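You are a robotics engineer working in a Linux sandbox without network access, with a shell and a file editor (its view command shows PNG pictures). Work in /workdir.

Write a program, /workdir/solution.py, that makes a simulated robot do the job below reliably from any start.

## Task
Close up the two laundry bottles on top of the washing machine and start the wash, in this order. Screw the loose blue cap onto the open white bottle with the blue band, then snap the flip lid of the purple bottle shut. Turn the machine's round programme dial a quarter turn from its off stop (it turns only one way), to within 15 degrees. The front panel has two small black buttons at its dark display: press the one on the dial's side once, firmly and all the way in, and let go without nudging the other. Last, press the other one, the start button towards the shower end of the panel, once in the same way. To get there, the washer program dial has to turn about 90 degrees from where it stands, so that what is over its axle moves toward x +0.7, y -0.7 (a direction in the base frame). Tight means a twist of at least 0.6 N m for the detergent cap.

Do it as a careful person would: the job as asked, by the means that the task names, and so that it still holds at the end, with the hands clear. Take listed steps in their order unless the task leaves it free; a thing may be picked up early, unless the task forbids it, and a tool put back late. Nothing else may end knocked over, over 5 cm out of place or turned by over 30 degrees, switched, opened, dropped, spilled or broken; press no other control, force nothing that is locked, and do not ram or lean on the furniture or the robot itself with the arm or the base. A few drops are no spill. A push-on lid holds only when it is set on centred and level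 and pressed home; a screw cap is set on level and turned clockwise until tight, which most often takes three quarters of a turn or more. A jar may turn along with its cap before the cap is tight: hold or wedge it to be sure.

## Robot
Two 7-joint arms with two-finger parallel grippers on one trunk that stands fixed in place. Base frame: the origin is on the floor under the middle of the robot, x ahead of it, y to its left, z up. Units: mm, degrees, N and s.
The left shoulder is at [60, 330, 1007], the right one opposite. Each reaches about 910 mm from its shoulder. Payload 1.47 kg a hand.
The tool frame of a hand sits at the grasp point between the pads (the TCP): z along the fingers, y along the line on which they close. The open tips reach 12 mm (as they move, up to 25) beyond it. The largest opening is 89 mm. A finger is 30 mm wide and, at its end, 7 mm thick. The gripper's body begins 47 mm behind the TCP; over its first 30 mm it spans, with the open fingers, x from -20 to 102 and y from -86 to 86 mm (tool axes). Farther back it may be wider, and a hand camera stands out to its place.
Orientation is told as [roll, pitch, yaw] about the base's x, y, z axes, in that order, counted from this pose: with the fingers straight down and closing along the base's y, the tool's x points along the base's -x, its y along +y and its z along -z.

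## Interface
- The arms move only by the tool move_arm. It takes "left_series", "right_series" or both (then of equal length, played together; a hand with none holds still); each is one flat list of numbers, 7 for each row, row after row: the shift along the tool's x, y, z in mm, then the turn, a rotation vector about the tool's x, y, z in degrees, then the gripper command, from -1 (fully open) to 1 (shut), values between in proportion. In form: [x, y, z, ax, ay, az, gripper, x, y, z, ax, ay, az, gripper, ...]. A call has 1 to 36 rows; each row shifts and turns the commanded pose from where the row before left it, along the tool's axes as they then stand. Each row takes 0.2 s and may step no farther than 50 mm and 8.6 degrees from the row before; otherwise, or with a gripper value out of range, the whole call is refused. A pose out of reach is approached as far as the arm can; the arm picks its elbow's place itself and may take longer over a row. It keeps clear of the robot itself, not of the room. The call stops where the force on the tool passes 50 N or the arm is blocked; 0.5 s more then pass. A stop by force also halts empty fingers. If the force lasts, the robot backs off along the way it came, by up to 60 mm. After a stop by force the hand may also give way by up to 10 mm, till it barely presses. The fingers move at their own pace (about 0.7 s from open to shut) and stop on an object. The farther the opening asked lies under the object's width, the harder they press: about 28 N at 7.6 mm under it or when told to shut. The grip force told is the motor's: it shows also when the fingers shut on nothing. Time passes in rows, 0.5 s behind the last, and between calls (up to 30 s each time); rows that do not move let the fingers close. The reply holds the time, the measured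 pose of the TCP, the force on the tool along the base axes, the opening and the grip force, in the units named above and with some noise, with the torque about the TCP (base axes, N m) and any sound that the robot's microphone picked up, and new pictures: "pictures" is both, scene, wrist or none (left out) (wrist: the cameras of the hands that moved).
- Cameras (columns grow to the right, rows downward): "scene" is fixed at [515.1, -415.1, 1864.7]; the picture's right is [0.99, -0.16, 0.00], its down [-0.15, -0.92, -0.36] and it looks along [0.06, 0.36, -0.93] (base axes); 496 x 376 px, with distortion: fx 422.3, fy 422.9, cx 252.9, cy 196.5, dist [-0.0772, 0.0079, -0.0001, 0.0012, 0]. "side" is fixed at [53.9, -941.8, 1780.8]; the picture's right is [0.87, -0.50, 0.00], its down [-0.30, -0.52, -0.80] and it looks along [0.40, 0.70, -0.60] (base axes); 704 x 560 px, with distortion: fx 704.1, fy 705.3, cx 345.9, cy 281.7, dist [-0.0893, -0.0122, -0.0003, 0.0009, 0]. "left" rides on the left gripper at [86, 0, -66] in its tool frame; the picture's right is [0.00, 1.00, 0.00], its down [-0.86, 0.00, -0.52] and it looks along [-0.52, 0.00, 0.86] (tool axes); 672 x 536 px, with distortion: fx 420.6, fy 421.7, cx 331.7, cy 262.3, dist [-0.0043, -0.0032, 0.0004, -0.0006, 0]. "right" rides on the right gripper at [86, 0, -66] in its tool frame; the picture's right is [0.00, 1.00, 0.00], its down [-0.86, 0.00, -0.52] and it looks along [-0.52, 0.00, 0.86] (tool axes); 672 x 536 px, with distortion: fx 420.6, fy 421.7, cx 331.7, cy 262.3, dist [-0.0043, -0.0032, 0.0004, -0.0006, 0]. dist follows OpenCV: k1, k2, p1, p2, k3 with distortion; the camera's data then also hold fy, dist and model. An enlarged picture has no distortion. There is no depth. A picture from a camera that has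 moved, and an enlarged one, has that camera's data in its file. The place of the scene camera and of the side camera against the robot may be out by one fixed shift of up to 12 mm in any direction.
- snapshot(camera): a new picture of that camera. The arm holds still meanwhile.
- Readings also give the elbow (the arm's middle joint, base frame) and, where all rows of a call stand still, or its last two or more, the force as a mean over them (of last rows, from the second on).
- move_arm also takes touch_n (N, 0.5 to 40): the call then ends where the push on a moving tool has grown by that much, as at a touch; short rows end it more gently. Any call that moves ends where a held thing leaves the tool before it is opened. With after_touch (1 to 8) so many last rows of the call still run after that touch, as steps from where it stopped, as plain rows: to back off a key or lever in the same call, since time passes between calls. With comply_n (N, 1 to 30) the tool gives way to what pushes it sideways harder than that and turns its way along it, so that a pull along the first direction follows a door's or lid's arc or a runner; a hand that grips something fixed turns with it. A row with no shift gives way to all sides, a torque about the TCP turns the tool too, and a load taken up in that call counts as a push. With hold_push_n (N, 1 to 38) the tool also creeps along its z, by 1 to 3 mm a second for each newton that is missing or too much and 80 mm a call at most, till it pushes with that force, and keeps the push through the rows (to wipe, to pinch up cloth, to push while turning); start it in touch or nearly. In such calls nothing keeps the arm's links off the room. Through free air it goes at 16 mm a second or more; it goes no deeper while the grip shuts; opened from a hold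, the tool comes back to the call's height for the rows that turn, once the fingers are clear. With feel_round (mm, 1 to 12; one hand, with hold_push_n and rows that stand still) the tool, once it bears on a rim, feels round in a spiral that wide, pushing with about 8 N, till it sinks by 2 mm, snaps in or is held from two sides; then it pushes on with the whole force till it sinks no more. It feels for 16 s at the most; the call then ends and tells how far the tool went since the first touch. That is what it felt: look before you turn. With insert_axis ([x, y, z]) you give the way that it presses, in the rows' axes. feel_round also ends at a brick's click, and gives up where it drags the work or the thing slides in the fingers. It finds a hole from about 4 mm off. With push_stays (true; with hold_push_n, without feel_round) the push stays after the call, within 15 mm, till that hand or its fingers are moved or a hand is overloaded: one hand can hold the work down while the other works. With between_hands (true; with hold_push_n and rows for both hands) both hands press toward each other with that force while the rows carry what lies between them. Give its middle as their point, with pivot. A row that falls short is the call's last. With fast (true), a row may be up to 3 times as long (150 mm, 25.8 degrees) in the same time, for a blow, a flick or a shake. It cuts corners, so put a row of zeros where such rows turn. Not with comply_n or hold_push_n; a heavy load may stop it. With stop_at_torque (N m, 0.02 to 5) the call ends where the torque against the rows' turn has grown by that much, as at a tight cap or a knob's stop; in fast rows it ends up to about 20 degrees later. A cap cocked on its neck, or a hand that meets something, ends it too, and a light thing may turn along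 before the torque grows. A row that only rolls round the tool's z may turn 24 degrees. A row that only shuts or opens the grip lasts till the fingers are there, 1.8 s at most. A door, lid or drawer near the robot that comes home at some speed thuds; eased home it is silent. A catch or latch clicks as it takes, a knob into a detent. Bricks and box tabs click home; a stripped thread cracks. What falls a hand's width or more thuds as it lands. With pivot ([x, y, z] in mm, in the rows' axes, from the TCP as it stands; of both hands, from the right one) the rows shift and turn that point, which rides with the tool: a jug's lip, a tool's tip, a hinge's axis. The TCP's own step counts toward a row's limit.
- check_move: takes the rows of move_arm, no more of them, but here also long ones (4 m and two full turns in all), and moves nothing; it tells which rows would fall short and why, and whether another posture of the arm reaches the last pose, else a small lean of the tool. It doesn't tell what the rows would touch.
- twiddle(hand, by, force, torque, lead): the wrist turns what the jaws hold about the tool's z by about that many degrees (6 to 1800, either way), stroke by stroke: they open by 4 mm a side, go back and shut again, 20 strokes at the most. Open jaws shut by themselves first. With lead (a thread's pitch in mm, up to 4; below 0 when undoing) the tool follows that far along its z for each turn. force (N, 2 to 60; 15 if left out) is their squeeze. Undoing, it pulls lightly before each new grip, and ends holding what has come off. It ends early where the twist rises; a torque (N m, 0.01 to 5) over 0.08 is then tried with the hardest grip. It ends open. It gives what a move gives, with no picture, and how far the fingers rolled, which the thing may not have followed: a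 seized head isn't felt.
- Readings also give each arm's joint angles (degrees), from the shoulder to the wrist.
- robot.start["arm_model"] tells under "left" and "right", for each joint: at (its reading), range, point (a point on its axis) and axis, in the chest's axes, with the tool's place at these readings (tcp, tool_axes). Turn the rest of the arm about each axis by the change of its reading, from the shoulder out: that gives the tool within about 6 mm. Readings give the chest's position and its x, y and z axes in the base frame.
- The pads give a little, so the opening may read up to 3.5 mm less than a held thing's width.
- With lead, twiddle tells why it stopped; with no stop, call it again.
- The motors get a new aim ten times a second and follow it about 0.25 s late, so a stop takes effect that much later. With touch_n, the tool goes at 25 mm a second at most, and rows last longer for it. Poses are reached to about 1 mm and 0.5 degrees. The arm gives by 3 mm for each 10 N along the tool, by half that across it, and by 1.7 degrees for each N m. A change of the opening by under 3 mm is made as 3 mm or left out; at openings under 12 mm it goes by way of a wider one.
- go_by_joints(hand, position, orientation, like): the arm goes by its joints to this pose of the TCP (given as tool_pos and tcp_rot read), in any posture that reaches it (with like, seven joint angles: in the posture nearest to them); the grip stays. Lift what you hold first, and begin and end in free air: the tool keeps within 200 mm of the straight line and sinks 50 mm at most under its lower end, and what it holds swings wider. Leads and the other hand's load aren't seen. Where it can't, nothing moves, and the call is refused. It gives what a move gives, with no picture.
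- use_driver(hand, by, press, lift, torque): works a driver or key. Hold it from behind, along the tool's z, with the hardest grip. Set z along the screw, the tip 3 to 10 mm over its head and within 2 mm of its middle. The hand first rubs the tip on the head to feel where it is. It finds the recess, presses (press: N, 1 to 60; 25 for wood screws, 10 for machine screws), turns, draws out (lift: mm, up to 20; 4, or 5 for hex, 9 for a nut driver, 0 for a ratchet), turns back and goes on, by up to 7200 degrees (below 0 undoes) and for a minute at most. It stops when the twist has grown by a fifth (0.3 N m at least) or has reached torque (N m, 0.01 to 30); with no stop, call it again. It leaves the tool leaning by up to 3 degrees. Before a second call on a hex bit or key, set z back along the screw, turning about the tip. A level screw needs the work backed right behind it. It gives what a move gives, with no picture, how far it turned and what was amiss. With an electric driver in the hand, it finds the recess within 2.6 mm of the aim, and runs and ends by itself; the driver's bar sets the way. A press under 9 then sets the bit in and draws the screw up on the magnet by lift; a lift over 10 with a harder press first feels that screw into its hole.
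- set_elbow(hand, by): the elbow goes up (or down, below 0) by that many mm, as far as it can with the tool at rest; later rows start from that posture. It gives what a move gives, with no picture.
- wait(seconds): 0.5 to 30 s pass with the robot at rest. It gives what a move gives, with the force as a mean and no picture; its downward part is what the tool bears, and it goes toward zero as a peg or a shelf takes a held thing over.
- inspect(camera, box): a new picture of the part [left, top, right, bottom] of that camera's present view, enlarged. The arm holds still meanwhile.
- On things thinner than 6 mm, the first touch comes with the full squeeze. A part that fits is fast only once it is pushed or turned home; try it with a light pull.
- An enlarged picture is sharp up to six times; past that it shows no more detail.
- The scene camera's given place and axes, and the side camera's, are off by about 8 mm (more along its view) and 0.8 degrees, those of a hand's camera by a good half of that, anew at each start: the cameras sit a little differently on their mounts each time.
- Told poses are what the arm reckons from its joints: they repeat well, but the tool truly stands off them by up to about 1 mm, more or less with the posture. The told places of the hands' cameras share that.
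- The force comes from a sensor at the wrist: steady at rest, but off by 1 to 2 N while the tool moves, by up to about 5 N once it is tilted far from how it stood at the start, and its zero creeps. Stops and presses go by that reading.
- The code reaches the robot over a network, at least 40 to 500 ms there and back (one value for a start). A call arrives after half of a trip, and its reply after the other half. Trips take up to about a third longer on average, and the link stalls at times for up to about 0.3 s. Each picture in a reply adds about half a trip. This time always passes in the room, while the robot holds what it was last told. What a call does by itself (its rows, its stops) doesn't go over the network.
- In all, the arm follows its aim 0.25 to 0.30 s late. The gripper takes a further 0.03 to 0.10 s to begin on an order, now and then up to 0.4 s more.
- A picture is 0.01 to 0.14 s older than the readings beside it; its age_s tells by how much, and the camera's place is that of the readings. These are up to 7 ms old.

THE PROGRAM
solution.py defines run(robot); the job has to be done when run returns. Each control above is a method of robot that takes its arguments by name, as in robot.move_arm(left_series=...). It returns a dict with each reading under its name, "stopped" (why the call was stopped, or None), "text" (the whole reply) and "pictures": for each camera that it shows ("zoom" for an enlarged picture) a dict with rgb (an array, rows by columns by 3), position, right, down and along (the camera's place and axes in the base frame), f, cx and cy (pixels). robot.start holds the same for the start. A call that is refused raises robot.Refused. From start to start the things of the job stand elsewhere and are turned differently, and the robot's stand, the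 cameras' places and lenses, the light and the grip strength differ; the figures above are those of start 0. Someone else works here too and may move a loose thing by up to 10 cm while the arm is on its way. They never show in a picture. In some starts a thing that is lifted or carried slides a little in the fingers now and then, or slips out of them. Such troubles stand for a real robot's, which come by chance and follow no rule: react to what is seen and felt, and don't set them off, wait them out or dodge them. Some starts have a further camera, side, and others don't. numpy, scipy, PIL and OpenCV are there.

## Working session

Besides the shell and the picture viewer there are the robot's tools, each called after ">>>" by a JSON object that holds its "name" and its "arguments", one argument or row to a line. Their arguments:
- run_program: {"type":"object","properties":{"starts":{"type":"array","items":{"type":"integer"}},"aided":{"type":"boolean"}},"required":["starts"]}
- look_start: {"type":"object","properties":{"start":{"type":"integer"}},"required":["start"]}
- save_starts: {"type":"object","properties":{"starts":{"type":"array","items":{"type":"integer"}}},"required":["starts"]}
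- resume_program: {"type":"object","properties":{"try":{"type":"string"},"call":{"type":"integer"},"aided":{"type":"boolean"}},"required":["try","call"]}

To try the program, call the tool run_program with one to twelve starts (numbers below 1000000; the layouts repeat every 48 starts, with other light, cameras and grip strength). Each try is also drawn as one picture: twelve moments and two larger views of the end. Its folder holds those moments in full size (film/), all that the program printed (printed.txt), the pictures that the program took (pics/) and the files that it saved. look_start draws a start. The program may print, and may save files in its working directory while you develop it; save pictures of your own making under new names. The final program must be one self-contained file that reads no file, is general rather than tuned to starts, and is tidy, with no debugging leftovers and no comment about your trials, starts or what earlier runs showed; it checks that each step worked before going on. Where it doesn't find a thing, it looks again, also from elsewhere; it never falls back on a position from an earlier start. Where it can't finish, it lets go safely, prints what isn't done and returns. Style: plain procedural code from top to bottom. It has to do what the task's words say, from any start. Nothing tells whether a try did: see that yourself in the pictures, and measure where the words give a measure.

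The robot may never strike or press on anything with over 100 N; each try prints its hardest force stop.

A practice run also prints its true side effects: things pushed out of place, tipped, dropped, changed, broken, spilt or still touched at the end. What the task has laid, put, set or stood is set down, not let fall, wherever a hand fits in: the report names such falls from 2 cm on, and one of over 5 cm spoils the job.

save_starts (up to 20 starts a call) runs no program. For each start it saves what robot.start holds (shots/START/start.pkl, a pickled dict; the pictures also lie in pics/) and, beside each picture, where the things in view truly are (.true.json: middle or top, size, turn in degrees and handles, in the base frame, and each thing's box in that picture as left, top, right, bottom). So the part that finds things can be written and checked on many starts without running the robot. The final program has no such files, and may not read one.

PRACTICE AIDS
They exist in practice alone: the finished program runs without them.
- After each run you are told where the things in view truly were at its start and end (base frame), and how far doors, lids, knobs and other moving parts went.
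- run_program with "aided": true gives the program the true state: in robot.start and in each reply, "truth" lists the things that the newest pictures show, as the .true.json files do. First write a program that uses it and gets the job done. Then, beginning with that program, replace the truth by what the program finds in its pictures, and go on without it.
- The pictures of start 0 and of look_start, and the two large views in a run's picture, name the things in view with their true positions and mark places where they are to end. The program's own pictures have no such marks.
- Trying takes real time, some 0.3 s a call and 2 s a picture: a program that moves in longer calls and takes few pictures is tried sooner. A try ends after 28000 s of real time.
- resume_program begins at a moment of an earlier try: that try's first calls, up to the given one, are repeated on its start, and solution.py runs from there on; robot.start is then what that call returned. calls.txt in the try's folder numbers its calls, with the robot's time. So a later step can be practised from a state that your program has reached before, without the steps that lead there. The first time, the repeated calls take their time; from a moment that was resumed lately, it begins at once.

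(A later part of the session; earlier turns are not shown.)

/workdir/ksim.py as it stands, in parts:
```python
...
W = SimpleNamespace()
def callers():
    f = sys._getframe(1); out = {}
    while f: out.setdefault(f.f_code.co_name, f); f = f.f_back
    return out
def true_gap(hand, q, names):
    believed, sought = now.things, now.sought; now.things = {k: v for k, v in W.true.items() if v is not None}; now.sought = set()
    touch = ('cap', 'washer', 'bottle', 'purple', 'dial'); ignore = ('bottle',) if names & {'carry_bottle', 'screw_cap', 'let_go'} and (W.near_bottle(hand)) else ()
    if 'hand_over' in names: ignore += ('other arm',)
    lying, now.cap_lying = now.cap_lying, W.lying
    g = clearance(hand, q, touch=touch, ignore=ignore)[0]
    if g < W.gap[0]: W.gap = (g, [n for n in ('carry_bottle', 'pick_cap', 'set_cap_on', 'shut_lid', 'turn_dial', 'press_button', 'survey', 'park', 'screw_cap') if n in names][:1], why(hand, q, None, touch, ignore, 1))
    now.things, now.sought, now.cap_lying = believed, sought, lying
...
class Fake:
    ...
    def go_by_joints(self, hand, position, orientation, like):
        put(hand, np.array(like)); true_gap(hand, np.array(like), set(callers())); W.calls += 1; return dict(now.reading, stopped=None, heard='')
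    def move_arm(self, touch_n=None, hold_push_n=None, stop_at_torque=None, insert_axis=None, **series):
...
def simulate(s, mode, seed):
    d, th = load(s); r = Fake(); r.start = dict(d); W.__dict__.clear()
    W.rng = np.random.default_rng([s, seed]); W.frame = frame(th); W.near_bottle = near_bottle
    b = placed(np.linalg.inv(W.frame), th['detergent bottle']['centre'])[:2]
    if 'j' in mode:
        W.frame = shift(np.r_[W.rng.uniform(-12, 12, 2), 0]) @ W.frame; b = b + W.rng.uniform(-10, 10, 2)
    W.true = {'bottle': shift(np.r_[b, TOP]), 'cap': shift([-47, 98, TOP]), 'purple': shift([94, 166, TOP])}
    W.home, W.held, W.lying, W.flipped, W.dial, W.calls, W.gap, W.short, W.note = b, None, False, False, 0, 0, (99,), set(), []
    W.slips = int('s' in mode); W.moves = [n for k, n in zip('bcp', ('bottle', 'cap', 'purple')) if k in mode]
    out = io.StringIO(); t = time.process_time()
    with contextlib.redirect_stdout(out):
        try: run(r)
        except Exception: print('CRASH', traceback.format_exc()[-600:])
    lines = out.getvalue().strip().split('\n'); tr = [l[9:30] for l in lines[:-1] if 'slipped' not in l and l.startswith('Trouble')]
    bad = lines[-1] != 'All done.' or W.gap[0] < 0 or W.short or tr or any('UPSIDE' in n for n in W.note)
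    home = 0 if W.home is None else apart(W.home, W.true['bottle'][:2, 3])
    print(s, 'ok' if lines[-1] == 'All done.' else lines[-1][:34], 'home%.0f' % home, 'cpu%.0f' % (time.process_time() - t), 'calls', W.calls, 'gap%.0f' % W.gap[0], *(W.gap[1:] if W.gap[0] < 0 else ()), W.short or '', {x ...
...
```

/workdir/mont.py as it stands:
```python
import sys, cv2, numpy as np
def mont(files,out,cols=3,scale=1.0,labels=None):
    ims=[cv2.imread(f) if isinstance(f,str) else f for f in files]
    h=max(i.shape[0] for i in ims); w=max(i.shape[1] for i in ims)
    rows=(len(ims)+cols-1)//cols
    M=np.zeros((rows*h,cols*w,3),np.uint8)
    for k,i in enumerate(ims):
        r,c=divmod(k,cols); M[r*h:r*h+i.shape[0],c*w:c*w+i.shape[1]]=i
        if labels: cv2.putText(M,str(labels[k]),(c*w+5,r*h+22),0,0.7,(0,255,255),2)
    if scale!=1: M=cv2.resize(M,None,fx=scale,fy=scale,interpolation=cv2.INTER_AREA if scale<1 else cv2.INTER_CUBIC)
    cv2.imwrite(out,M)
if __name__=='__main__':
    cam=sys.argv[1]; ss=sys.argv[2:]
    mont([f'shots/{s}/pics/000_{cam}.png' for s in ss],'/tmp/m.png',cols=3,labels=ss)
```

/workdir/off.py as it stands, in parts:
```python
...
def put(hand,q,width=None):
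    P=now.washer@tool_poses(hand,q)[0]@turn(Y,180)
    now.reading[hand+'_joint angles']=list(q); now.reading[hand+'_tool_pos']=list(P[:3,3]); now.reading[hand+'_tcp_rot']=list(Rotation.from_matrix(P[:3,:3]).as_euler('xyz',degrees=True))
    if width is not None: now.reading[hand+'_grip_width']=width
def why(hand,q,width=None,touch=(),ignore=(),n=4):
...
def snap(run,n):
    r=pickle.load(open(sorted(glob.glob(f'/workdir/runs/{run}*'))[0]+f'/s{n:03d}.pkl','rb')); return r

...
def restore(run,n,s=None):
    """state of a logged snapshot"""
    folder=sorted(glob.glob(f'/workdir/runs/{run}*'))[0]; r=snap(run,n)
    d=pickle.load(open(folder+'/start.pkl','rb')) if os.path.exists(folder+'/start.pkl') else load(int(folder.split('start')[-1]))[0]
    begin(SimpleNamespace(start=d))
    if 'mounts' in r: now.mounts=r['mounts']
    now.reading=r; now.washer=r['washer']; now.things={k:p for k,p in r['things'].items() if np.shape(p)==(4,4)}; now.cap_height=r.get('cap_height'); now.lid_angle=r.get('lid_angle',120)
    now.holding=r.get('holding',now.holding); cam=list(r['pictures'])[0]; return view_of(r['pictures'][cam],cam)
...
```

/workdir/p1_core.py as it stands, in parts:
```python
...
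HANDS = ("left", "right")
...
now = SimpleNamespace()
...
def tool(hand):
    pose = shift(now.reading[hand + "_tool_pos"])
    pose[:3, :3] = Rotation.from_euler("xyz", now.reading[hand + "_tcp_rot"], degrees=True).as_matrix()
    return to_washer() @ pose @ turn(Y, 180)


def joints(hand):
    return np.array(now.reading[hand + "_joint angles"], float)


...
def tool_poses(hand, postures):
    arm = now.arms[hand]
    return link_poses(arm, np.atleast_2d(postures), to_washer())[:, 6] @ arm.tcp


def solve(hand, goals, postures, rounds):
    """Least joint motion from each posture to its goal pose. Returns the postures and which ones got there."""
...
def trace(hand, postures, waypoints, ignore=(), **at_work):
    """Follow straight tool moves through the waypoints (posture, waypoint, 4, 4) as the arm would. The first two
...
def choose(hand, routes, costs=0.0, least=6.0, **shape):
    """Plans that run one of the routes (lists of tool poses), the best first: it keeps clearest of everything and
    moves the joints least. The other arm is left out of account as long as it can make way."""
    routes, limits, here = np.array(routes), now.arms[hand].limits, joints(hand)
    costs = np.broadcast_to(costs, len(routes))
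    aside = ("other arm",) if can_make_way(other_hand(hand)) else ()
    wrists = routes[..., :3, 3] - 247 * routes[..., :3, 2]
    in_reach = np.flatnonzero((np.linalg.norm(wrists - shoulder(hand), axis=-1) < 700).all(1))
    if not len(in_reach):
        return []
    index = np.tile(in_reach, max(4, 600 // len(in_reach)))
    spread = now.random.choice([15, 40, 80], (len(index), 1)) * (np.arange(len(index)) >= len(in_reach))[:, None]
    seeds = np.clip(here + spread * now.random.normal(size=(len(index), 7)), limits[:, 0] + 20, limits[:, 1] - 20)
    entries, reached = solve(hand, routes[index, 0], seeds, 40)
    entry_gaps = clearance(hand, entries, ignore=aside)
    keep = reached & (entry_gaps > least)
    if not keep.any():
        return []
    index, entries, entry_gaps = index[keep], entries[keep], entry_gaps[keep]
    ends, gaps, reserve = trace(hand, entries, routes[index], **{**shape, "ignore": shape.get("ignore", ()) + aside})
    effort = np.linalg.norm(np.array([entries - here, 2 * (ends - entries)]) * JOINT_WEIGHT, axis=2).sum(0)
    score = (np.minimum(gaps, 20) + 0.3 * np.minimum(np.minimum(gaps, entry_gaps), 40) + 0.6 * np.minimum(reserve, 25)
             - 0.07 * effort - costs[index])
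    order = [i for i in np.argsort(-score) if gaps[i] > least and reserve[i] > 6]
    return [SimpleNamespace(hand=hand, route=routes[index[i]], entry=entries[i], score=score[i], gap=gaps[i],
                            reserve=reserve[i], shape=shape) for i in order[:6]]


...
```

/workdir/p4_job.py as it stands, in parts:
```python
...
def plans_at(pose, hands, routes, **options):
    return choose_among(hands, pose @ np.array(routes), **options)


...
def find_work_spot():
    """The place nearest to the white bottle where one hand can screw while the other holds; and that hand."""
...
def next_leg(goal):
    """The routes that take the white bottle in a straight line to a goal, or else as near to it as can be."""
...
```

```bash
cd /workdir && sed -n 1,150p p1_core.py
```

```text
"""Close both laundry bottles on the washing machine and start the wash.

Millimetres, degrees, newtons. Once the washer is found, all geometry is in its frame: the origin is on the
floor under the dial's axle, x runs along the panel towards the shower, y into the machine, z up.
Poses are 4 x 4 matrices.
"""
from functools import partial
from types import SimpleNamespace

import cv2
import numpy as np
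from scipy.ndimage import map_coordinates
from scipy.optimize import least_squares
from scipy.sparse.csgraph import dijkstra
from scipy.spatial.transform import Rotation

HANDS = ("left", "right")
X, Y, Z = np.eye(3)
FULL_OPENING, CAP_OPENING = 89.0, 56.0

# Dimensions of the washer.
TOP = 850.0
TOP_SIDES, TOP_DEPTH = (-297.0, 297.0), 335.0
DISPLAY = (106.5, 275.0), (742.0, 824.0)
DIAL, DIAL_SECTIONS = np.array([0, -20, 783.0]), [(-7, 22.5), (-3, 25.7), (3, 25.7), (6, 23)]
BUTTONS = {"temperature": np.array([135, -2.5, 758]), "start": np.array([248, -2.5, 758])}

# Dimensions of the things on it, each measured from the middle of its foot.
CAP_RADIUS, CAP_HEIGHT = 20.9, 22.0
BOTTLE_RADIUS, BOTTLE_WEIGHT, BAND, STRIPE = 40.0, 3.0, (20.0, 35.0), 110.0
MOUTH_RADIUS, MOUTH_HEIGHT, CAP_SEAT, PITCH = 16.3, 190.0, 175.0, 4.0
PURPLE_SECTIONS = [(112, 46, 28.4), (155, 46, 28.4), (212.5, 29.5, 18)]
COLLAR_RADIUS, COLLAR = 18.4, (213.0, 231.0)
HINGE, LID, LID_OPEN = np.array([0, 18.8, 233]), (234.7, 240.0), 120.0

# A hand's camera in the tool frame, and the edges of one open finger that it sees: two ends, number of samples.
MOUNT = np.array([[0, -0.85584, -0.51724, 86.64], [1, 0, 0, 0], [0, -0.51724, 0.85584, -66.51], [0, 0, 0, 1]])
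FINGER_EDGES = [((13.66, 52.35, 10.79), (13.68, 52.40, -0.19), 8), ((13.69, 53.42, -6.19), (13.73, 53.50, -21.16), 10),
                ((13.36, 51.50, 12.61), (13.36, 48.50, 12.61), 4), ((10.99, 44.53, 12.00), (-10.01, 44.56, 11.99), 12),
                ((-15.05, 44.34, 5.97), (-15.07, 44.28, -20.04), 14)]

# Furniture round the washer: name, lowest corner, highest corner, rounding.
FURNITURE = [
    ("washer", (-298, -4, 0), (300, 600, TOP), 0),
    ("door", (-90, -35, 0), (90, 0, 734), 0),
    ("door", (-170, -50, 0), (170, 0, 716), 0),
    ("door", (-265, -60, 0), (265, 0, 670), 0),
    ("dial", (-18, -22, 765), (18, 0, 801), 8),
    ("shelves", (-322, 335, 0), (342, 600, 2200), 0),
    ("handles", (-45, 290, 1460), (75, 335, 1690), 0),
    ("jar", (204, 270, TOP), (204, 270, 975), 50),
    ("shower", (350, -440, 0), (1500, 700, 2200), 0),
    ("wall", (-2000, 560, 0), (2000, 900, 2500), 0),
    ("wall", (-2000, -1500, 0), (2000, -960, 2500), 0),
    ("wall", (-2000, -1500, 0), (-1120, 900, 2500), 0),
    ("floor", (-2000, -2000, 0), (2000, 2000, 560), 0),
]
# The robot's table, mast and head, and the space behind it, in the base frame.
TRUNK = [((-110, -455, 0), (165, 455, 740), 0), ((-70, 0, 0), (-70, 0, 1700), 35),
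         ((-70, -40, 1620), (40, 40, 1900), 70), ((-900, -900, 0), (-290, 900, 2500), 0)]
# Rows of spheres that cover the right arm with all joints at zero (the left is its mirror image),
# measured from the shoulder: link, first centre, last centre, radius, count.
ARM_SPHERES = [
    (0, (0, 0, -200), (0, 0, 0), 66, 4), (1, (0, 80, 0), (0, 75, 70), 58, 2), (1, (0, 35, 115), (0, 0, 135), 54, 2),
    (1, (0, 0, 180), (0, 0, 180), 48, 1), (2, (0, 5, 225), (45, 30, 288), 52, 3),
    (2, (52, -20, 293), (52, -20, 293), 48, 1), (3, (52, -65, 293), (52, -112, 293), 48, 2),
    (3, (15, -112, 332), (-25, -105, 372), 50, 2), (3, (-25, -55, 380), (-25, 8, 385), 52, 2),
    (3, (-25, 0, 435), (-25, 0, 480), 48, 2), (4, (-25, -35, 520), (-25, -55, 590), 42, 3),
    (4, (-25, -50, 635), (-25, 25, 635), 43, 3), (5, (-65, 0, 635), (-101, 0, 635), 44, 2),
    (5, (-101, 0, 670), (-101, 0, 740), 43, 3)]
PAD_SPHERES = 16
JOINT_WEIGHT = np.array([1.0, 1.0, 0.8, 0.8, 0.5, 0.5, 0.25])
TRAVEL_MARGIN = 30.0
STROKE, TIGHT = 90, 0.75

now = SimpleNamespace()


class Trouble(Exception):
    """A step could not be done."""


# ------------------------------------------------------------------ geometry

def unit(vector):
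    return np.asarray(vector, float) / np.linalg.norm(vector)


def placed(pose, points):
    return np.asarray(points, float) @ pose[:3, :3].T + pose[:3, 3]


def shift(vector):
    pose = np.eye(4)
    pose[:3, 3] = vector
    return pose


def turn(axis, degrees, centre=(0, 0, 0)):
    pose = np.eye(4)
    pose[:3, :3] = Rotation.from_rotvec(unit(axis) * np.radians(degrees)).as_matrix()
    pose[:3, 3] = centre - pose[:3, :3] @ centre
    return pose


def aimed(point, heading, dip, roll=0.0):
    """Tool pose at a point. With all angles zero it points along +y with its camera on top;
    heading turns it towards +x, dip points it down and roll turns it about its fingers."""
    level = np.eye(4)
    level[:3, :3] = np.stack([Z, X, Y], 1)
    return shift(point) @ turn(Z, -heading) @ turn(X, -dip) @ level @ turn(Z, roll)


def backed(pose, distance):
    return pose @ shift((0, 0, -distance))


def raised(pose, height):
    return shift((0, 0, height)) @ pose


def between(start, end, step=20.0, angle=5.0):
    """Poses along the straight move from start (left out) to end; both may be stacks of poses."""
    start, end = np.broadcast_arrays(start, end)
    move = end[..., :3, 3] - start[..., :3, 3]
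    spin = Rotation.from_matrix(end[..., :3, :3] @ np.swapaxes(start[..., :3, :3], -1, -2)).as_rotvec()
    count = int(np.ceil(max(1, np.linalg.norm(move, axis=-1).max() / step,
                            np.degrees(np.linalg.norm(spin, axis=-1).max()) / angle)))
    poses = np.repeat(start[None], count, 0)
    for pose, part in zip(poses, np.arange(1, count + 1) / count):
        pose[..., :3, 3] += move * part
        pose[..., :3, :3] = Rotation.from_rotvec(spin * part).as_matrix() @ start[..., :3, :3]
    return list(poses)


def ring(centre, radius, first=X, second=Y, count=48):
    angle = np.linspace(0, 2 * np.pi, count, endpoint=False)[:, None]
    return centre + radius * (np.cos(angle) * first + np.sin(angle) * second)


def apart(one, other):
    return np.linalg.norm((np.asarray(one) - other)[..., :2], axis=-1)


# ------------------------------------------------------------------ readings

def to_washer():
    return np.linalg.inv(now.washer)
```

```bash
cd /workdir && export OMP_NUM_THREADS=1 OPENBLAS_NUM_THREADS=1 && cat > t60.py <<'EOF'
exec(open('/workdir/off.py').read())
v=restore('032_start17853',34)
print(now.things.keys(), joints('left'), tool('left')[:3,3])
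now.sought=set()
spot,capper=find_work_spot(); print(spot,capper)
leg=next_leg(spot)
plans=plans_at(now.things['bottle'],HANDS,**leg)
for p in plans:
    print(p.hand,p.entry,round(p.gap,1),round(p.reserve,1), np.abs(tool('left')-p.route[0]).max())
    e,g,r=trace('left',joints('left')[None],p.route[None],**{**p.shape,'ignore':('bottle','other arm')}); print('   actual',g,r, e)
    for k in range(1,len(p.route)+1):
        e,g,r=trace('left',joints('left')[None],p.route[None,:k],**{**p.shape,'ignore':('bottle','other arm')}); print('     ',k,g,r,e, why('left',e[0],64,(),('bottle',),2))
    break
r=snap('032_start17853',57); print(r['left_joint angles'])
EOF
python t60.py
```

```text
dict_keys(['bottle', 'cap', 'purple']) [-15.2 -22.  -18.3 144.6 -52.2  -4.5  42.2] [ -27.2  236.3 1098.8]
[-160.   70.  850.] left
left [-13.8 -22.1 -19.9 144.1 -55.4  -4.2  44.7] 11.9 17.5 0.35508967126850166
   actual [-8.9] [7.3] [[ -8.3 -72.9 -35.4 173.7 -64.2  21.2  34.1]]
      1 [38.7] [36.4] [[-14.8 -22.1 -18.7 144.6 -52.1  -4.5  41.9]] [(47.2, 'shelves', 17, 6), (61.1, 'purple', 12, 6)]
      2 [19.2] [36.4] [[-40.7  -8.9   5.5 138.2 -49.4 -13.5  43.6]] [(27.7, 'shelves', 17, 6), (33.2, 'purple', 12, 6)]
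      3 [11.9] [36.4] [[-61.6  -0.4  34.1 136.4 -11.5 -16.3   9.4]] [(11.9, 'shelves', 17, 6), (21.9, 'purple', 20, 6)]
      4 [11.9] [36.4] [[-61.6  -1.3  32.9 135.6 -17.  -15.1  14.7]] [(12.1, 'shelves', 17, 6), (19.3, 'purple', 20, 6)]
      5 [-8.9] [7.3] [[ -8.3 -72.9 -35.4 173.7 -64.2  21.2  34.1]] [(-8.9, 'trunk3', 47, 3), (31.6, 'self0')]
      6 [-8.9] [7.3] [[ -8.3 -72.9 -35.4 173.7 -64.2  21.2  34.1]] [(-8.9, 'trunk3', 47, 3), (31.6, 'self0')]
      7 [-8.9] [7.3] [[ -8.3 -72.9 -35.4 173.7 -64.2  21.2  34.1]] [(-8.9, 'trunk3', 47, 3), (31.6, 'self0')]
[-100.5, -28.3, 48.8, 131.8, -89.9, -36.8, 94.8]
```

```bash
cd /workdir && export OMP_NUM_THREADS=1 OPENBLAS_NUM_THREADS=1 && mkdir -p bak5 && cp p?_*.py bak5/ && python - <<'EOF'
s=open('ksim.py').read()
s=s.replace("""        put(hand, np.array(like)); true_gap(hand, np.array(like), set(callers()))""","""        q, ok = solve(hand, tool_poses(hand, np.array(like))[0], np.array([like]) + W.bias, 30); like = q[0] if ok[0] else like
        put(hand, np.array(like)); true_gap(hand, np.array(like), set(callers()))""")
s=s.replace("W.slips = int('s' in mode);","W.bias = np.random.default_rng([s, seed, 1]).normal(0, 3, 7); W.slips = int('s' in mode);")
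open('ksim.py','w').write(s)
EOF
cat sweep.sh; (time ./sweep.sh j 5) 2>&1 | tail -30
```

```text
#!/bin/sh
# sweep.sh MODE seed
cd /workdir; export OMP_NUM_THREADS=1 OPENBLAS_NUM_THREADS=1
python ksim.py $1 $2 $(seq 0 2 47) > /tmp/ka_$1_$2.txt 2>&1 & python ksim.py $1 $2 $(seq 1 2 47) > /tmp/kb_$1_$2.txt 2>&1; wait
cat /tmp/ka_$1_$2.txt /tmp/kb_$1_$2.txt | sort -n > /tmp/k_$1_$2.txt
echo "$1 $2: ok $(grep -c ' ok ' /tmp/k_$1_$2.txt) of $(wc -l < /tmp/k_$1_$2.txt)"; grep -vE ' ok home([0-9]|[0-3][0-9]) cpu[0-9]+ calls [0-9]+ gap[0-9]+ *$' /tmp/k_$1_$2.txt | cut -c1-230
j 5: ok 48 of 48
10 ok home1 cpu11 calls 140 gap10 {('carry_bottle', 'release', 'set_cap_on')} 

real	3m55.593s
user	7m31.360s
sys	0m4.770s
```

```bash
cd /workdir && export OMP_NUM_THREADS=1 OPENBLAS_NUM_THREADS=1 && echo before && (python ksim.py j 1 45 45 > /tmp/a & for k in 2 3 4 6 7 8; do python ksim.py j $k 45; done; wait; cat /tmp/a) | cut -c1-200; python - <<'EOF'
s=open('p1_core.py').read()
s=s.replace('''    """Plans that run one of the routes (lists of tool poses), the best first: it keeps clearest of everything and
    moves the joints least. The other arm is left out of account as long as it can make way."""''','''    """Plans, each from a different posture, that run one of the routes (lists of tool poses). The best comes first:
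    it keeps clearest of everything and moves the joints least. The other arm doesn't count if it can make way."""''')
s=s.replace('''    order = [i for i in np.argsort(-score) if gaps[i] > least and reserve[i] > 6]
    return [SimpleNamespace(hand=hand, route=routes[index[i]], entry=entries[i], score=score[i], gap=gaps[i],
                            reserve=reserve[i], shape=shape) for i in order[:6]]
''','''    best = []
    for i in np.argsort(-score):
        if len(best) < 6 and gaps[i] > least and reserve[i] > 6 and all(np.abs(entries[best] - entries[i]).max(1) > 10):
            best.append(i)
    return [SimpleNamespace(hand=hand, route=routes[index[i]], entry=entries[i], score=score[i], gap=gaps[i],
                            reserve=reserve[i], shape=shape) for i in best]
''')
open('p1_core.py','w').write(s)
EOF
awk 'length>120' p1_core.py; sed -i 's/^    break$//' t60.py; python t60.py | grep -v '^      '
```

```text
before
Still running in the background as job /tmp/bash_jobs.1000/905c81f0dc26 (pid 3508).
```

```bash
ps aux | grep ksim | head; cat /tmp/a
```

```text
agent     3535  0.0  0.0   4320  2672 ?        S    06:30   0:00 grep ksim
45 ok home1 cpu16 calls 191 gap8  
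45 ok home1 cpu15 calls 191 gap8  
```

```bash
kill -INT 3518; sleep 45; cat /tmp/bash_jobs.1000/905c81f0dc26/stderr | tail -60; cat /tmp/bash_jobs.1000/905c81f0dc26/stdout; ps aux | grep ksim | head -3
```

```text
Traceback (most recent call last):
  File "/workdir/ksim.py", line 134, in <module>
    for s in sys.argv[3:]: simulate(int(s), sys.argv[1], int(sys.argv[2]))
                           ~~~~~~~~^^^^^^^^^^^^^^^^^^^^^^^^^^^^^^^^^^^^^^^
  File "/workdir/ksim.py", line 127, in simulate
    try: run(r)
         ~~~^^^
  File "/workdir/p4_job.py", line 502, in run
    if not attempt(step):
           ~~~~~~~^^^^^^
  File "/workdir/p4_job.py", line 483, in attempt
    step()
    ~~~~^^
  File "/workdir/p4_job.py", line 315, in screw_cap
    set_cap_on()
    ~~~~~~~~~~^^
  File "/workdir/p4_job.py", line 296, in set_cap_on
    hand = bring_bottle_in_reach()
  File "/workdir/p4_job.py", line 171, in bring_bottle_in_reach
    carry_bottle(spot)
    ~~~~~~~~~~~~^^^^^^
  File "/workdir/p4_job.py", line 147, in carry_bottle
    hand, route = approach("bottle", HANDS, **leg)
                  ~~~~~~~~^^^^^^^^^^^^^^^^^^^^^^^^
  File "/workdir/p4_job.py", line 21, in approach
    plan = enter(plans_at(planned, hands, **routes))
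  File "/workdir/ksim.py", line 106, in enter
    try: return _enter(plans)
                ~~~~~~^^^^^^^
  File "/workdir/p1_core.py", line 506, in enter
    if go_to(plan) or (can_make_way(other) and park(other) and go_to(plan)):
                                               ~~~~^^^^^^^
  File "/workdir/p1_core.py", line 498, in park
    now.parked[hand] = any(go_to(plan) for plan in choose(hand, [[pose] for pose in poses], least=20))
                       ~~~^^^^^^^^^^^^^^^^^^^^^^^^^^^^^^^^^^^^^^^^^^^^^^^^^^^^^^^^^^^^^^^^^^^^^^^^^^^^
  File "/workdir/p1_core.py", line 498, in <genexpr>
    now.parked[hand] = any(go_to(plan) for plan in choose(hand, [[pose] for pose in poses], least=20))
                           ~~~~~^^^^^^
  File "/workdir/ksim.py", line 114, in go_to
    ok = _go(plan); W.last = (plan.entry, round(plan.gap), round(plan.reserve), joints(plan.hand)); getattr(W, 'go', []).append(plan.hand[0] + str(int(ok))); return ok
  File "/workdir/p1_core.py", line 488, in go_to
    elif not runs_well(plan, plan.entry) or not walk(hand, joint_way(hand, plan.entry)):
                                                           ~~~~~~~~~^^^^^^^^^^^^^^^^^^
  File "/workdir/p1_core.py", line 411, in joint_way
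    if edge not in checked and spare(joint_steps(*nodes[list(edge)], 2.5)).min() < 0:
                               ~~~~~^^^^^^^^^^^^^^^^^^^^^^^^^^^^^^^^^^^^^^
  File "/workdir/p1_core.py", line 395, in spare
    return clearance(hand, postures) - np.minimum(TRAVEL_MARGIN, (end_gaps - 2 + 0.5 * from_ends).min(1))
           ~~~~~~~~~^^^^^^^^^^^^^^^^
  File "/workdir/p1_core.py", line 312, in clearance
    gaps = np.minimum(gaps, sphere_gaps(centres, padded, others[counted], padded[counted]).min((1, 2)))
                            ~~~~~~~~~~~~~~~~~~~~~~~~~~~~~~~~~~~~~~~~~~~~~~~~~~~~~~~~~~~~~~~~~~^^^^^^^^
KeyboardInterrupt
before
45 ok home2 cpu16 calls 203 gap9  
45 ok home3 cpu11 calls 184 gap9  
45 ok home27 cpu19 calls 191 gap9  
45 Not done: screw the cap on; shut t home271 cpu216 calls 64 gap-15 ['carry_bottle'] [(-14.5, 'trunk3', 47, 3)] {('set_cap_on', 'carry_bottle'), ('set_cap_on', 'release', 'carry_bottle')} {'the arms 
45 ok home14 cpu20 calls 191 gap9  
45 ok home1 cpu16 calls 191 gap8  
45 ok home1 cpu15 calls 191 gap8  
dict_keys(['bottle', 'cap', 'purple']) [-15.2 -22.  -18.3 144.6 -52.2  -4.5  42.2] [ -27.2  236.3 1098.8]
[-160.   70.  850.] left
left [-13.8 -22.1 -19.9 144.1 -55.4  -4.2  44.7] 11.9 17.5 0.35508967126850166
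   actual [-8.9] [7.3] [[ -8.3 -72.9 -35.4 173.7 -64.2  21.2  34.1]]
left [ 23.9 -33.7 -50.6 139.1 -87.8  14.4  66.4] 12.0 17.8 0.35508967126850166
   actual [-8.9] [7.3] [[ -8.3 -72.9 -35.4 173.7 -64.2  21.2  34.1]]
left [ 49.4 -29.  -48.1 131.6  91.7 -34.9 -98.1] 12.0 14.1 0.35508967126850166
   actual [-8.9] [7.3] [[ -8.3 -72.9 -35.4 173.7 -64.2  21.2  34.1]]
left [  13.6  -17.8  -22.   128.4  112.7  -19.1 -111.3] 8.7 19.0 0.35508967126850166
   actual [-8.9] [7.3] [[ -8.3 -72.9 -35.4 173.7 -64.2  21.2  34.1]]
left [-107.   -32.2   52.5  131.6  -88.   -41.6   95.5] 9.9 12.9 0.35508967126850166
   actual [-8.9] [7.3] [[ -8.3 -72.9 -35.4 173.7 -64.2  21.2  34.1]]
left [-118.3  -41.9   57.5  131.2  -83.   -52.4   97.1] 5.9 8.7 0.35508967126850166
   actual [-8.9] [7.3] [[ -8.3 -72.9 -35.4 173.7 -64.2  21.2  34.1]]
[-100.5, -28.3, 48.8, 131.8, -89.9, -36.8, 94.8]
agent     3565  0.0  0.0   4320  2628 ?        S    06:31   0:00 grep ksim
```

```bash
cd /workdir && export OMP_NUM_THREADS=1 OPENBLAS_NUM_THREADS=1 && (timeout 100 python ksim.py jv 6 45 2>&1 | cut -c1-600 | head -24) & (cd /workdir; export OMP_NUM_THREADS=1 OPENBLAS_NUM_THREADS=1; timeout 100 python ksim.py jv 7 45 2>&1 | cut -c1-600 | head -24 > /tmp/b); wait; echo ----; cat /tmp/b
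```

```text
short left ['move_arm', 'call', 'play', 'glide'] 1 [ -9.1 -83.8 -35.5 176.  -59.3  29.   27.8] [-197.9  181.5 1056.8] 8.2 (array([-13.4, -22.3, -20.4, 144.2, -56.5,  -4. ,  45.6]), 14, 19, array([-13.1, -22.3, -20.8, 144. , -57.1,  -3.9,  46.1]))
short left ['move_arm', 'call', 'play', 'glide'] 2 [ -7.4 -91.8 -36.6 176.  -59.7  36.4  26.9] [-208.8  177.5 1056.8] 17.9 (array([-13.4, -22.3, -20.4, 144.2, -56.5,  -4. ,  45.6]), 14, 19, array([-13.1, -22.3, -20.8, 144. , -57.1,  -3.9,  46.1]))
short left ['move_arm', 'call', 'play', 'glide'] 0 [ -7.4 -92.  -37.1 176.  -60.4  36.4  27. ] [-213.9  190.2 1072.8] 2.0 (array([-13.4, -22.3, -20.4, 144.2, -56.5,  -4. ,  45.6]), 14, 19, array([-13.1, -22.3, -20.8, 144. , -57.1,  -3.9,  46.1]))
short left ['move_arm', 'call', 'play', 'glide'] 1 [ -7.1 -92.4 -37.7 176.  -61.3  36.8  27.4] [-213.9  190.2 1070.9] 3.7 (array([-13.4, -22.3, -20.4, 144.2, -56.5,  -4. ,  45.6]), 14, 19, array([-13.1, -22.3, -20.8, 144. , -57.1,  -3.9,  46.1]))
short left ['move_arm', 'call', 'play', 'glide'] 2 [ -6.7 -92.9 -38.5 176.  -62.5  37.3  27.9] [-213.9  190.2 1069. ] 5.1 (array([-13.4, -22.3, -20.4, 144.2, -56.5,  -4. ,  45.6]), 14, 19, array([-13.1, -22.3, -20.8, 144. , -57.1,  -3.9,  46.1]))
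short left ['move_arm', 'call', 'play', 'glide'] 3 [ -6.2 -93.6 -39.3 176.  -63.9  38.   28.5] [-213.9  190.2 1067. ] 6.3 (array([-13.4, -22.3, -20.4, 144.2, -56.5,  -4. ,  45.6]), 14, 19, array([-13.1, -22.3, -20.8, 144. , -57.1,  -3.9,  46.1]))
short left ['move_arm', 'call', 'play', 'glide'] 4 [ -5.5 -94.4 -40.2 176.  -65.4  38.9  29.1] [-213.9  190.2 1065.1] 7.2 (array([-13.4, -22.3, -20.4, 144.2, -56.5,  -4. ,  45.6]), 14, 19, array([-13.1, -22.3, -20.8, 144. , -57.1,  -3.9,  46.1]))
short left ['move_arm', 'call', 'play', 'glide'] 5 [ -4.7 -95.3 -41.1 176.  -66.9  40.   29.8] [-213.9  190.2 1063.2] 8.1 (array([-13.4, -22.3, -20.4, 144.2, -56.5,  -4. ,  45.6]), 14, 19, array([-13.1, -22.3, -20.8, 144. , -57.1,  -3.9,  46.1]))
short left ['move_arm', 'call', 'play', 'glide'] 6 [ -3.8 -96.3 -42.  176.  -68.5  41.1  30.4] [-213.9  190.2 1061.3] 8.9 (array([-13.4, -22.3, -20.4, 144.2, -56.5,  -4. ,  45.6]), 14, 19, array([-13.1, -22.3, -20.8, 144. , -57.1,  -3.9,  46.1]))
short left ['move_arm', 'call', 'play', 'glide'] 7 [ -2.9 -97.4 -43.  176.  -70.1  42.4  31. ] [-213.9  190.2 1059.4] 9.6 (array([-13.4, -22.3, -20.4, 144.2, -56.5,  -4. ,  45.6]), 14, 19, array([-13.1, -22.3, -20.8, 144. , -57.1,  -3.9,  46.1]))
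short left ['move_arm', 'call', 'play', 'glide'] 8 [ -2.  -98.6 -43.9 176.  -71.6  43.8  31.6] [-213.9  190.2 1057.4] 10.3 (array([-13.4, -22.3, -20.4, 144.2, -56.5,  -4. ,  45.6]), 14, 19, array([-13.1, -22.3, -20.8, 144. , -57.1,  -3.9,  46.1]))
short left ['move_arm', 'call', 'play', 'glide'] 9 [ -1.1 -99.8 -44.9 176.  -73.2  45.2  32.1] [-213.9  190.2 1055.5] 11.4 (array([-13.4, -22.3, -20.4, 144.2, -56.5,  -4. ,  45.6]), 14, 19, array([-13.1, -22.3, -20.8, 144. , -57.1,  -3.9,  46.1]))
short left ['move_arm', 'call', 'play', 'glide'] 10 [  -0.2 -101.1  -45.8  176.   -74.6   46.7   32.6] [-213.9  190.2 1053.6] 12.8 (array([-13.4, -22.3, -20.4, 144.2, -56.5,  -4. ,  45.6]), 14, 19, array([-13.1, -22.3, -20.8, 144. , -57.1,  -3.9,  46.1]))
short left ['move_arm', 'call', 'play', 'glide'] 11 [   0.7 -102.5  -46.7  176.   -76.1   48.2   32.9] [-213.9  190.2 1051.7] 14.3 (array([-13.4, -22.3, -20.4, 144.2, -56.5,  -4. ,  45.6]), 14, 19, array([-13.1, -22.3, -20.8, 144. , -57.1,  -3.9,  46.1]))
short left ['move_arm', 'call', 'play', 'glide'] 12 [   1.6 -103.9  -47.7  176.   -77.4   49.8   33.2] [-213.9  190.2 1049.8] 15.9 (array([-13.4, -22.3, -20.4, 144.2, -56.5,  -4. ,  45.6]), 14, 19, array([-13.1, -22.3, -20.8, 144. , -57.1,  -3.9,  46.1]))
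short left ['move_arm', 'call', 'play', 'glide'] 13 [   2.4 -105.3  -48.6  176.   -78.7   51.3   33.5] [-213.9  190.2 1047.8] 17.7 (array([-13.4, -22.3, -20.4, 144.2, -56.5,  -4. ,  45.6]), 14, 19, array([-13.1, -22.3, -20.8, 144. , -57.1,  -3.9,  46.1]))
short left ['move_arm', 'call', 'play', 'glide'] 0 [  -0.5 -111.   -42.6  176.   -69.1   55.3   28.5] [-239.4  198.8 1072.3] 7.2 (array([-13.4, -22.3, -20.4, 144.2, -56.5,  -4. ,  45.6]), 14, 19, array([-13.1, -22.3, -20.8, 144. , -57.1,  -3.9,  46.1]))
short left ['move_arm', 'call', 'play', 'glide'] 1 [ -10.2 -111.   -35.1  176.   -52.3   52.4   19.3] [-258.1  189.7 1083. ] 12.9 (array([-13.4, -22.3, -20.4, 144.2, -56.5,  -4. ,  45.6]), 14, 19, array([-13.1, -22.3, -20.8, 144. , -57.1,  -3.9,  46.1]))
short left ['move_arm', 'call', 'play', 'glide'] 2 [ -20.2 -111.   -26.8  176.   -33.1   52.     8.1] [-276.7  180.5 1093.6] 11.2 (array([-13.4, -22.3, -20.4, 144.2, -56.5,  -4. ,  45.6]), 14, 19, array([-13.1, -22.3, -20.8, 144. , -57.1,  -3.9,  46.1]))
X:carry_bottle/12 ['r0', 'l0', 'l0', 'l0', 'l0', 'l0', 'l0', 'r0', 'l0', 'l0', 'l0', 'l0', 'l0', 'l0', 'r0', 'l0', 'l0', 'l0', 'l0', 'l0', 'l0', 'r0', 'l0', 'l0', 'l0', 'l0', 'l0', 'l0', 'r0', 'l0', 'l0', 'l0', 'l0', 'l0', 'l0', 'r0', 'l0', 'l0', 'l0', 'l0', 'l0', 'l0', 'l0', 'r1', 'l0', 'l0', 'l0', 'l0', 'l0', 'l0'] {'bottle': array([-198.3,  211.1]), 'cap': array([-46.7,  97. ]), 'purple': array([ 94. , 168.3])} {'left': False, 'right': True} [('left', array([-284.2,  190.2, 1104.8]), [(-6.5, 'trunk3', 47, 3)]), ('right', array([-241.7, -710.8, 1270. ]), [(95.9, 'self2')])] [[(-33.9, 'other'
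X:carry_bottle/6 ['l0', 'l0', 'l0', 'l0', 'l0', 'l0'] {'bottle': array([-198.3,  211.1]), 'cap': array([-46.7,  97. ]), 'purple': array([ 94. , 168.3])} {'left': False, 'right': True} [('left', array([-284.2,  190.2, 1104.8]), [(-6.5, 'trunk3', 47, 3)]), ('right', array([-241.7, -710.8, 1270. ]), [(95.9, 'self2')])] [[(94.2, 'bottle', 8, 6)], [(94.2, 'bottle', 8, 6)]]
----
X:carry_bottle/1 ['l0', 'r1', 'l0'] {'bottle': array([ 64.9, 280.3]), 'cap': array([-45.2,  96.5]), 'purple': array([ 94.2, 166.8])} {'left': False, 'right': True} [('left', array([ -23.6,  240.8, 1097.9]), [(33.8, 'shelves', 17, 6)]), ('right', array([-250.1, -705.6, 1270. ]), [(95.9, 'self2')])] [[(33.8, 'shelves', 17, 6)]]
short left ['move_arm', 'call', 'play', 'glide'] 2 [ -7.5 -85.2 -35.3 176.  -60.8  31.   29.8] [-205.9  181.8 1056.8] 9.3 (array([-13.2, -20.8, -20.5, 142.9, -56. ,  -4.4,  45.5]), 7, 17, array([-12.8, -20.8, -21. , 142.8, -56.8,  -4.3,  46.1]))
short left ['move_arm', 'call', 'play', 'glide'] 0 [ -6.6 -90.7 -35.7 176.  -60.3  35.8  28.7] [-215.4  183.6 1063.8] 10.3 (array([-13.2, -20.8, -20.5, 142.9, -56. ,  -4.4,  45.5]), 7, 17, array([-12.8, -20.8, -21. , 142.8, -56.8,  -4.3,  46.1]))
short left ['move_arm', 'call', 'play', 'glide'] 1 [ -4.7 -97.  -36.4 176.  -61.   41.9  28.2] [-223.1  179.1 1061.5] 18.2 (array([-13.2, -20.8, -20.5, 142.9, -56. ,  -4.4,  45.5]), 7, 17, array([-12.8, -20.8, -21. , 142.8, -56.8,  -4.3,  46.1]))
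short left ['move_arm', 'call', 'play', 'glide'] 2 [  -2.1 -104.   -36.9  176.   -62.    49.    28.1] [-230.9  174.6 1059.2] 23.7 (array([-13.2, -20.8, -20.5, 142.9, -56. ,  -4.4,  45.5]), 7, 17, array([-12.8, -20.8, -21. , 142.8, -56.8,  -4.3,  46.1]))
short left ['move_arm', 'call', 'play', 'glide'] 3 [   1.  -111.   -36.9  176.   -63.    56.6   28.2] [-238.6  170.1 1056.8] 26.3 (array([-13.2, -20.8, -20.5, 142.9, -56. ,  -4.4,  45.5]), 7, 17, array([-12.8, -20.8, -21. , 142.8, -56.8,  -4.3,  46.1]))
short left ['move_arm', 'call', 'play', 'glide'] 0 [   0.2 -111.   -37.4  176.   -62.9   56.2   27.8] [-251.5  193.2 1081.2] 2.4 (array([-13.2, -20.8, -20.5, 142.9, -56. ,  -4.4,  45.5]), 7, 17, array([-12.8, -20.8, -21. , 142.8, -56.8,  -4.3,  46.1]))
short left ['move_arm', 'call', 'play', 'glide'] 1 [  -0.6 -111.   -37.9  176.   -62.8   55.7   27.3] [-251.5  193.2 1079.3] 4.8 (array([-13.2, -20.8, -20.5, 142.9, -56. ,  -4.4,  45.5]), 7, 17, array([-12.8, -20.8, -21. , 142.8, -56.8,  -4.3,  46.1]))
short left ['move_arm', 'call', 'play', 'glide'] 2 [  -1.5 -111.   -38.3  176.   -62.6   55.3   26.9] [-251.5  193.2 1077.3] 7.2 (array([-13.2, -20.8, -20.5, 142.9, -56. ,  -4.4,  45.5]), 7, 17, array([-12.8, -20.8, -21. , 142.8, -56.8,  -4.3,  46.1]))
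short left ['move_arm', 'call', 'play', 'glide'] 3 [  -2.3 -111.   -38.8  176.   -62.4   54.8   26.4] [-251.5  193.2 1075.3] 9.6 (array([-13.2, -20.8, -20.5, 142.9, -56. ,  -4.4,  45.5]), 7, 17, array([-12.8, -20.8, -21. , 142.8, -56.8,  -4.3,  46.1]))
short left ['move_arm', 'call', 'play', 'glide'] 4 [  -3.2 -111.   -39.2  176.   -62.3   54.3   25.8] [-251.5  193.2 1073.4] 12.1 (array([-13.2, -20.8, -20.5, 142.9, -56. ,  -4.4,  45.5]), 7, 17, array([-12.8, -20.8, -21. , 142.8, -56.8,  -4.3,  46.1]))
short left ['move_arm', 'call', 'play', 'glide'] 5 [  -4.1 -111.   -39.7  176.   -62.    53.9   25.3] [-251.5  193.2 1071.4] 14.6 (array([-13.2, -20.8, -20.5, 142.9, -56. ,  -4.4,  45.5]), 7, 17, array([-12.8, -20.8, -21. , 142.8, -56.8,  -4.3,  46.1]))
short left ['move_arm', 'call', 'play', 'glide'] 6 [  -5.1 -111.   -40.2  176.   -61.8   53.4   24.7] [-251.5  193.2 1069.4] 17.2 (array([-13.2, -20.8, -20.5, 142.9, -56. ,  -4.4,  45.5]), 7, 17, array([-12.8, -20.8, -21. , 142.8, -56.8,  -4.3,  46.1]))
short left ['move_arm', 'call', 'play', 'glide'] 7 [  -6.  -111.   -40.6  176.   -61.6   52.9   24.1] [-251.5  193.2 1067.5] 19.9 (array([-13.2, -20.8, -20.5, 142.9, -56. ,  -4.4,  45.5]), 7, 17, array([-12.8, -20.8, -21. , 142.8, -56.8,  -4.3,  46.1]))
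short left ['move_arm', 'call', 'play', 'glide'] 8 [  -7.1 -111.   -41.1  176.   -61.3   52.5   23.5] [-251.5  193.2 1065.5] 22.6 (array([-13.2, -20.8, -20.5, 142.9, -56. ,  -4.4,  45.5]), 7, 17, array([-12.8, -20.8, -21. , 142.8, -56.8,  -4.3,  46.1]))
short left ['move_arm', 'call', 'play', 'glide'] 9 [  -8.1 -111.   -41.6  176.   -61.    52.    22.8] [-251.5  193.2 1063.5] 25.4 (array([-13.2, -20.8, -20.5, 142.9, -56. ,  -4.4,  45.5]), 7, 17, array([-12.8, -20.8, -21. , 142.8, -56.8,  -4.3,  46.1]))
short left ['move_arm', 'call', 'play', 'glide'] 10 [  -9.2 -111.   -42.   176.   -60.6   51.6   22.1] [-251.5  193.2 1061.6] 28.2 (array([-13.2, -20.8, -20.5, 142.9, -56. ,  -4.4,  45.5]), 7, 17, array([-12.8, -20.8, -21. , 142.8, -56.8,  -4.3,  46.1]))
short left ['move_arm', 'call', 'play', 'glide'] 11 [ -10.3 -111.   -42.5  176.   -60.2   51.1   21.4] [-251.5  193.2 1059.6] 31.0 (array([-13.2, -20.8, -20.5, 142.9, -56. ,  -4.4,  45.5]), 7, 17, array([-12.8, -20.8, -21. , 142.8, -56.8,  -4.3,  46.1]))
short left ['move_arm', 'call', 'play', 'glide'] 12 [ -11.4 -111.   -42.9  176.   -59.7   50.6   20.6] [-251.5  193.2 1057.7] 33.9 (array([-13.2, -20.8, -20.5, 142.9, -56. ,  -4.4,  45.5]), 7, 17, array([-12.8, -20.8, -21. , 142.8, -56.8,  -4.3,  46.1]))
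short left ['move_arm', 'call', 'play', 'glide'] 13 [ -12.7 -111.   -43.3  176.   -59.1   50.1   19.7] [-251.5  193.2 1055.7] 36.8 (array([-13.2, -20.8, -20.5, 142.9, -56. ,  -4.4,  45.5]), 7, 17, array([-12.8, -20.8, -21. , 142.8, -56.8,  -4.3,  46.1]))
short left ['move_arm', 'call', 'play', 'glide'] 14 [ -14.  -111.   -43.7  176.   -58.5   49.7   18.7] [-251.5  193.2 1053.7] 39.8 (array([-13.2, -20.8, -20.5, 142.9, -56. ,  -4.4,  45.5]), 7, 17, array([-12.8, -20.8, -21. , 142.8, -56.8,  -4.3,  46.1]))
short left ['move_arm', 'call', 'play', 'glide'] 15 [ -15.3 -111.   -44.1  176.   -57.7   49.2   17.7] [-251.5  193.2 1051.8] 42.8 (array([-13.2, -20.8, -20.5, 142.9, -56. ,  -4.4,  45.5]), 7, 17, array([-12.8, -20.8, -21. , 142.8, -56.8,  -4.3,  46.1]))
short left ['move_arm', 'call', 'play', 'glide'] 16 [ -16.8 -111.   -44.4  176.   -56.8   48.7   16.6] [-251.5  193.2 1049.8] 45.8 (array([-13.2, -20.8, -20.5, 142.9, -56. ,  -4.4,  45.5]), 7, 17, array([-12.8, -20.8, -21. , 142.8, -56.8,  -4.3,  46.1]))
short left ['move_arm', 'call', 'play', 'glide'] 17 [ -18.3 -111.   -44.7  176.   -55.7   48.2   15.4] [-251.5  193.2 1047.8] 48.7 (array([-13.2, -20.8, -20.5, 142.9, -56. ,  -4.4,  45.5]), 7, 17, array([-12.8, -20.8, -21. , 142.8, -56.8,  -4.3,  46.1]))
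```

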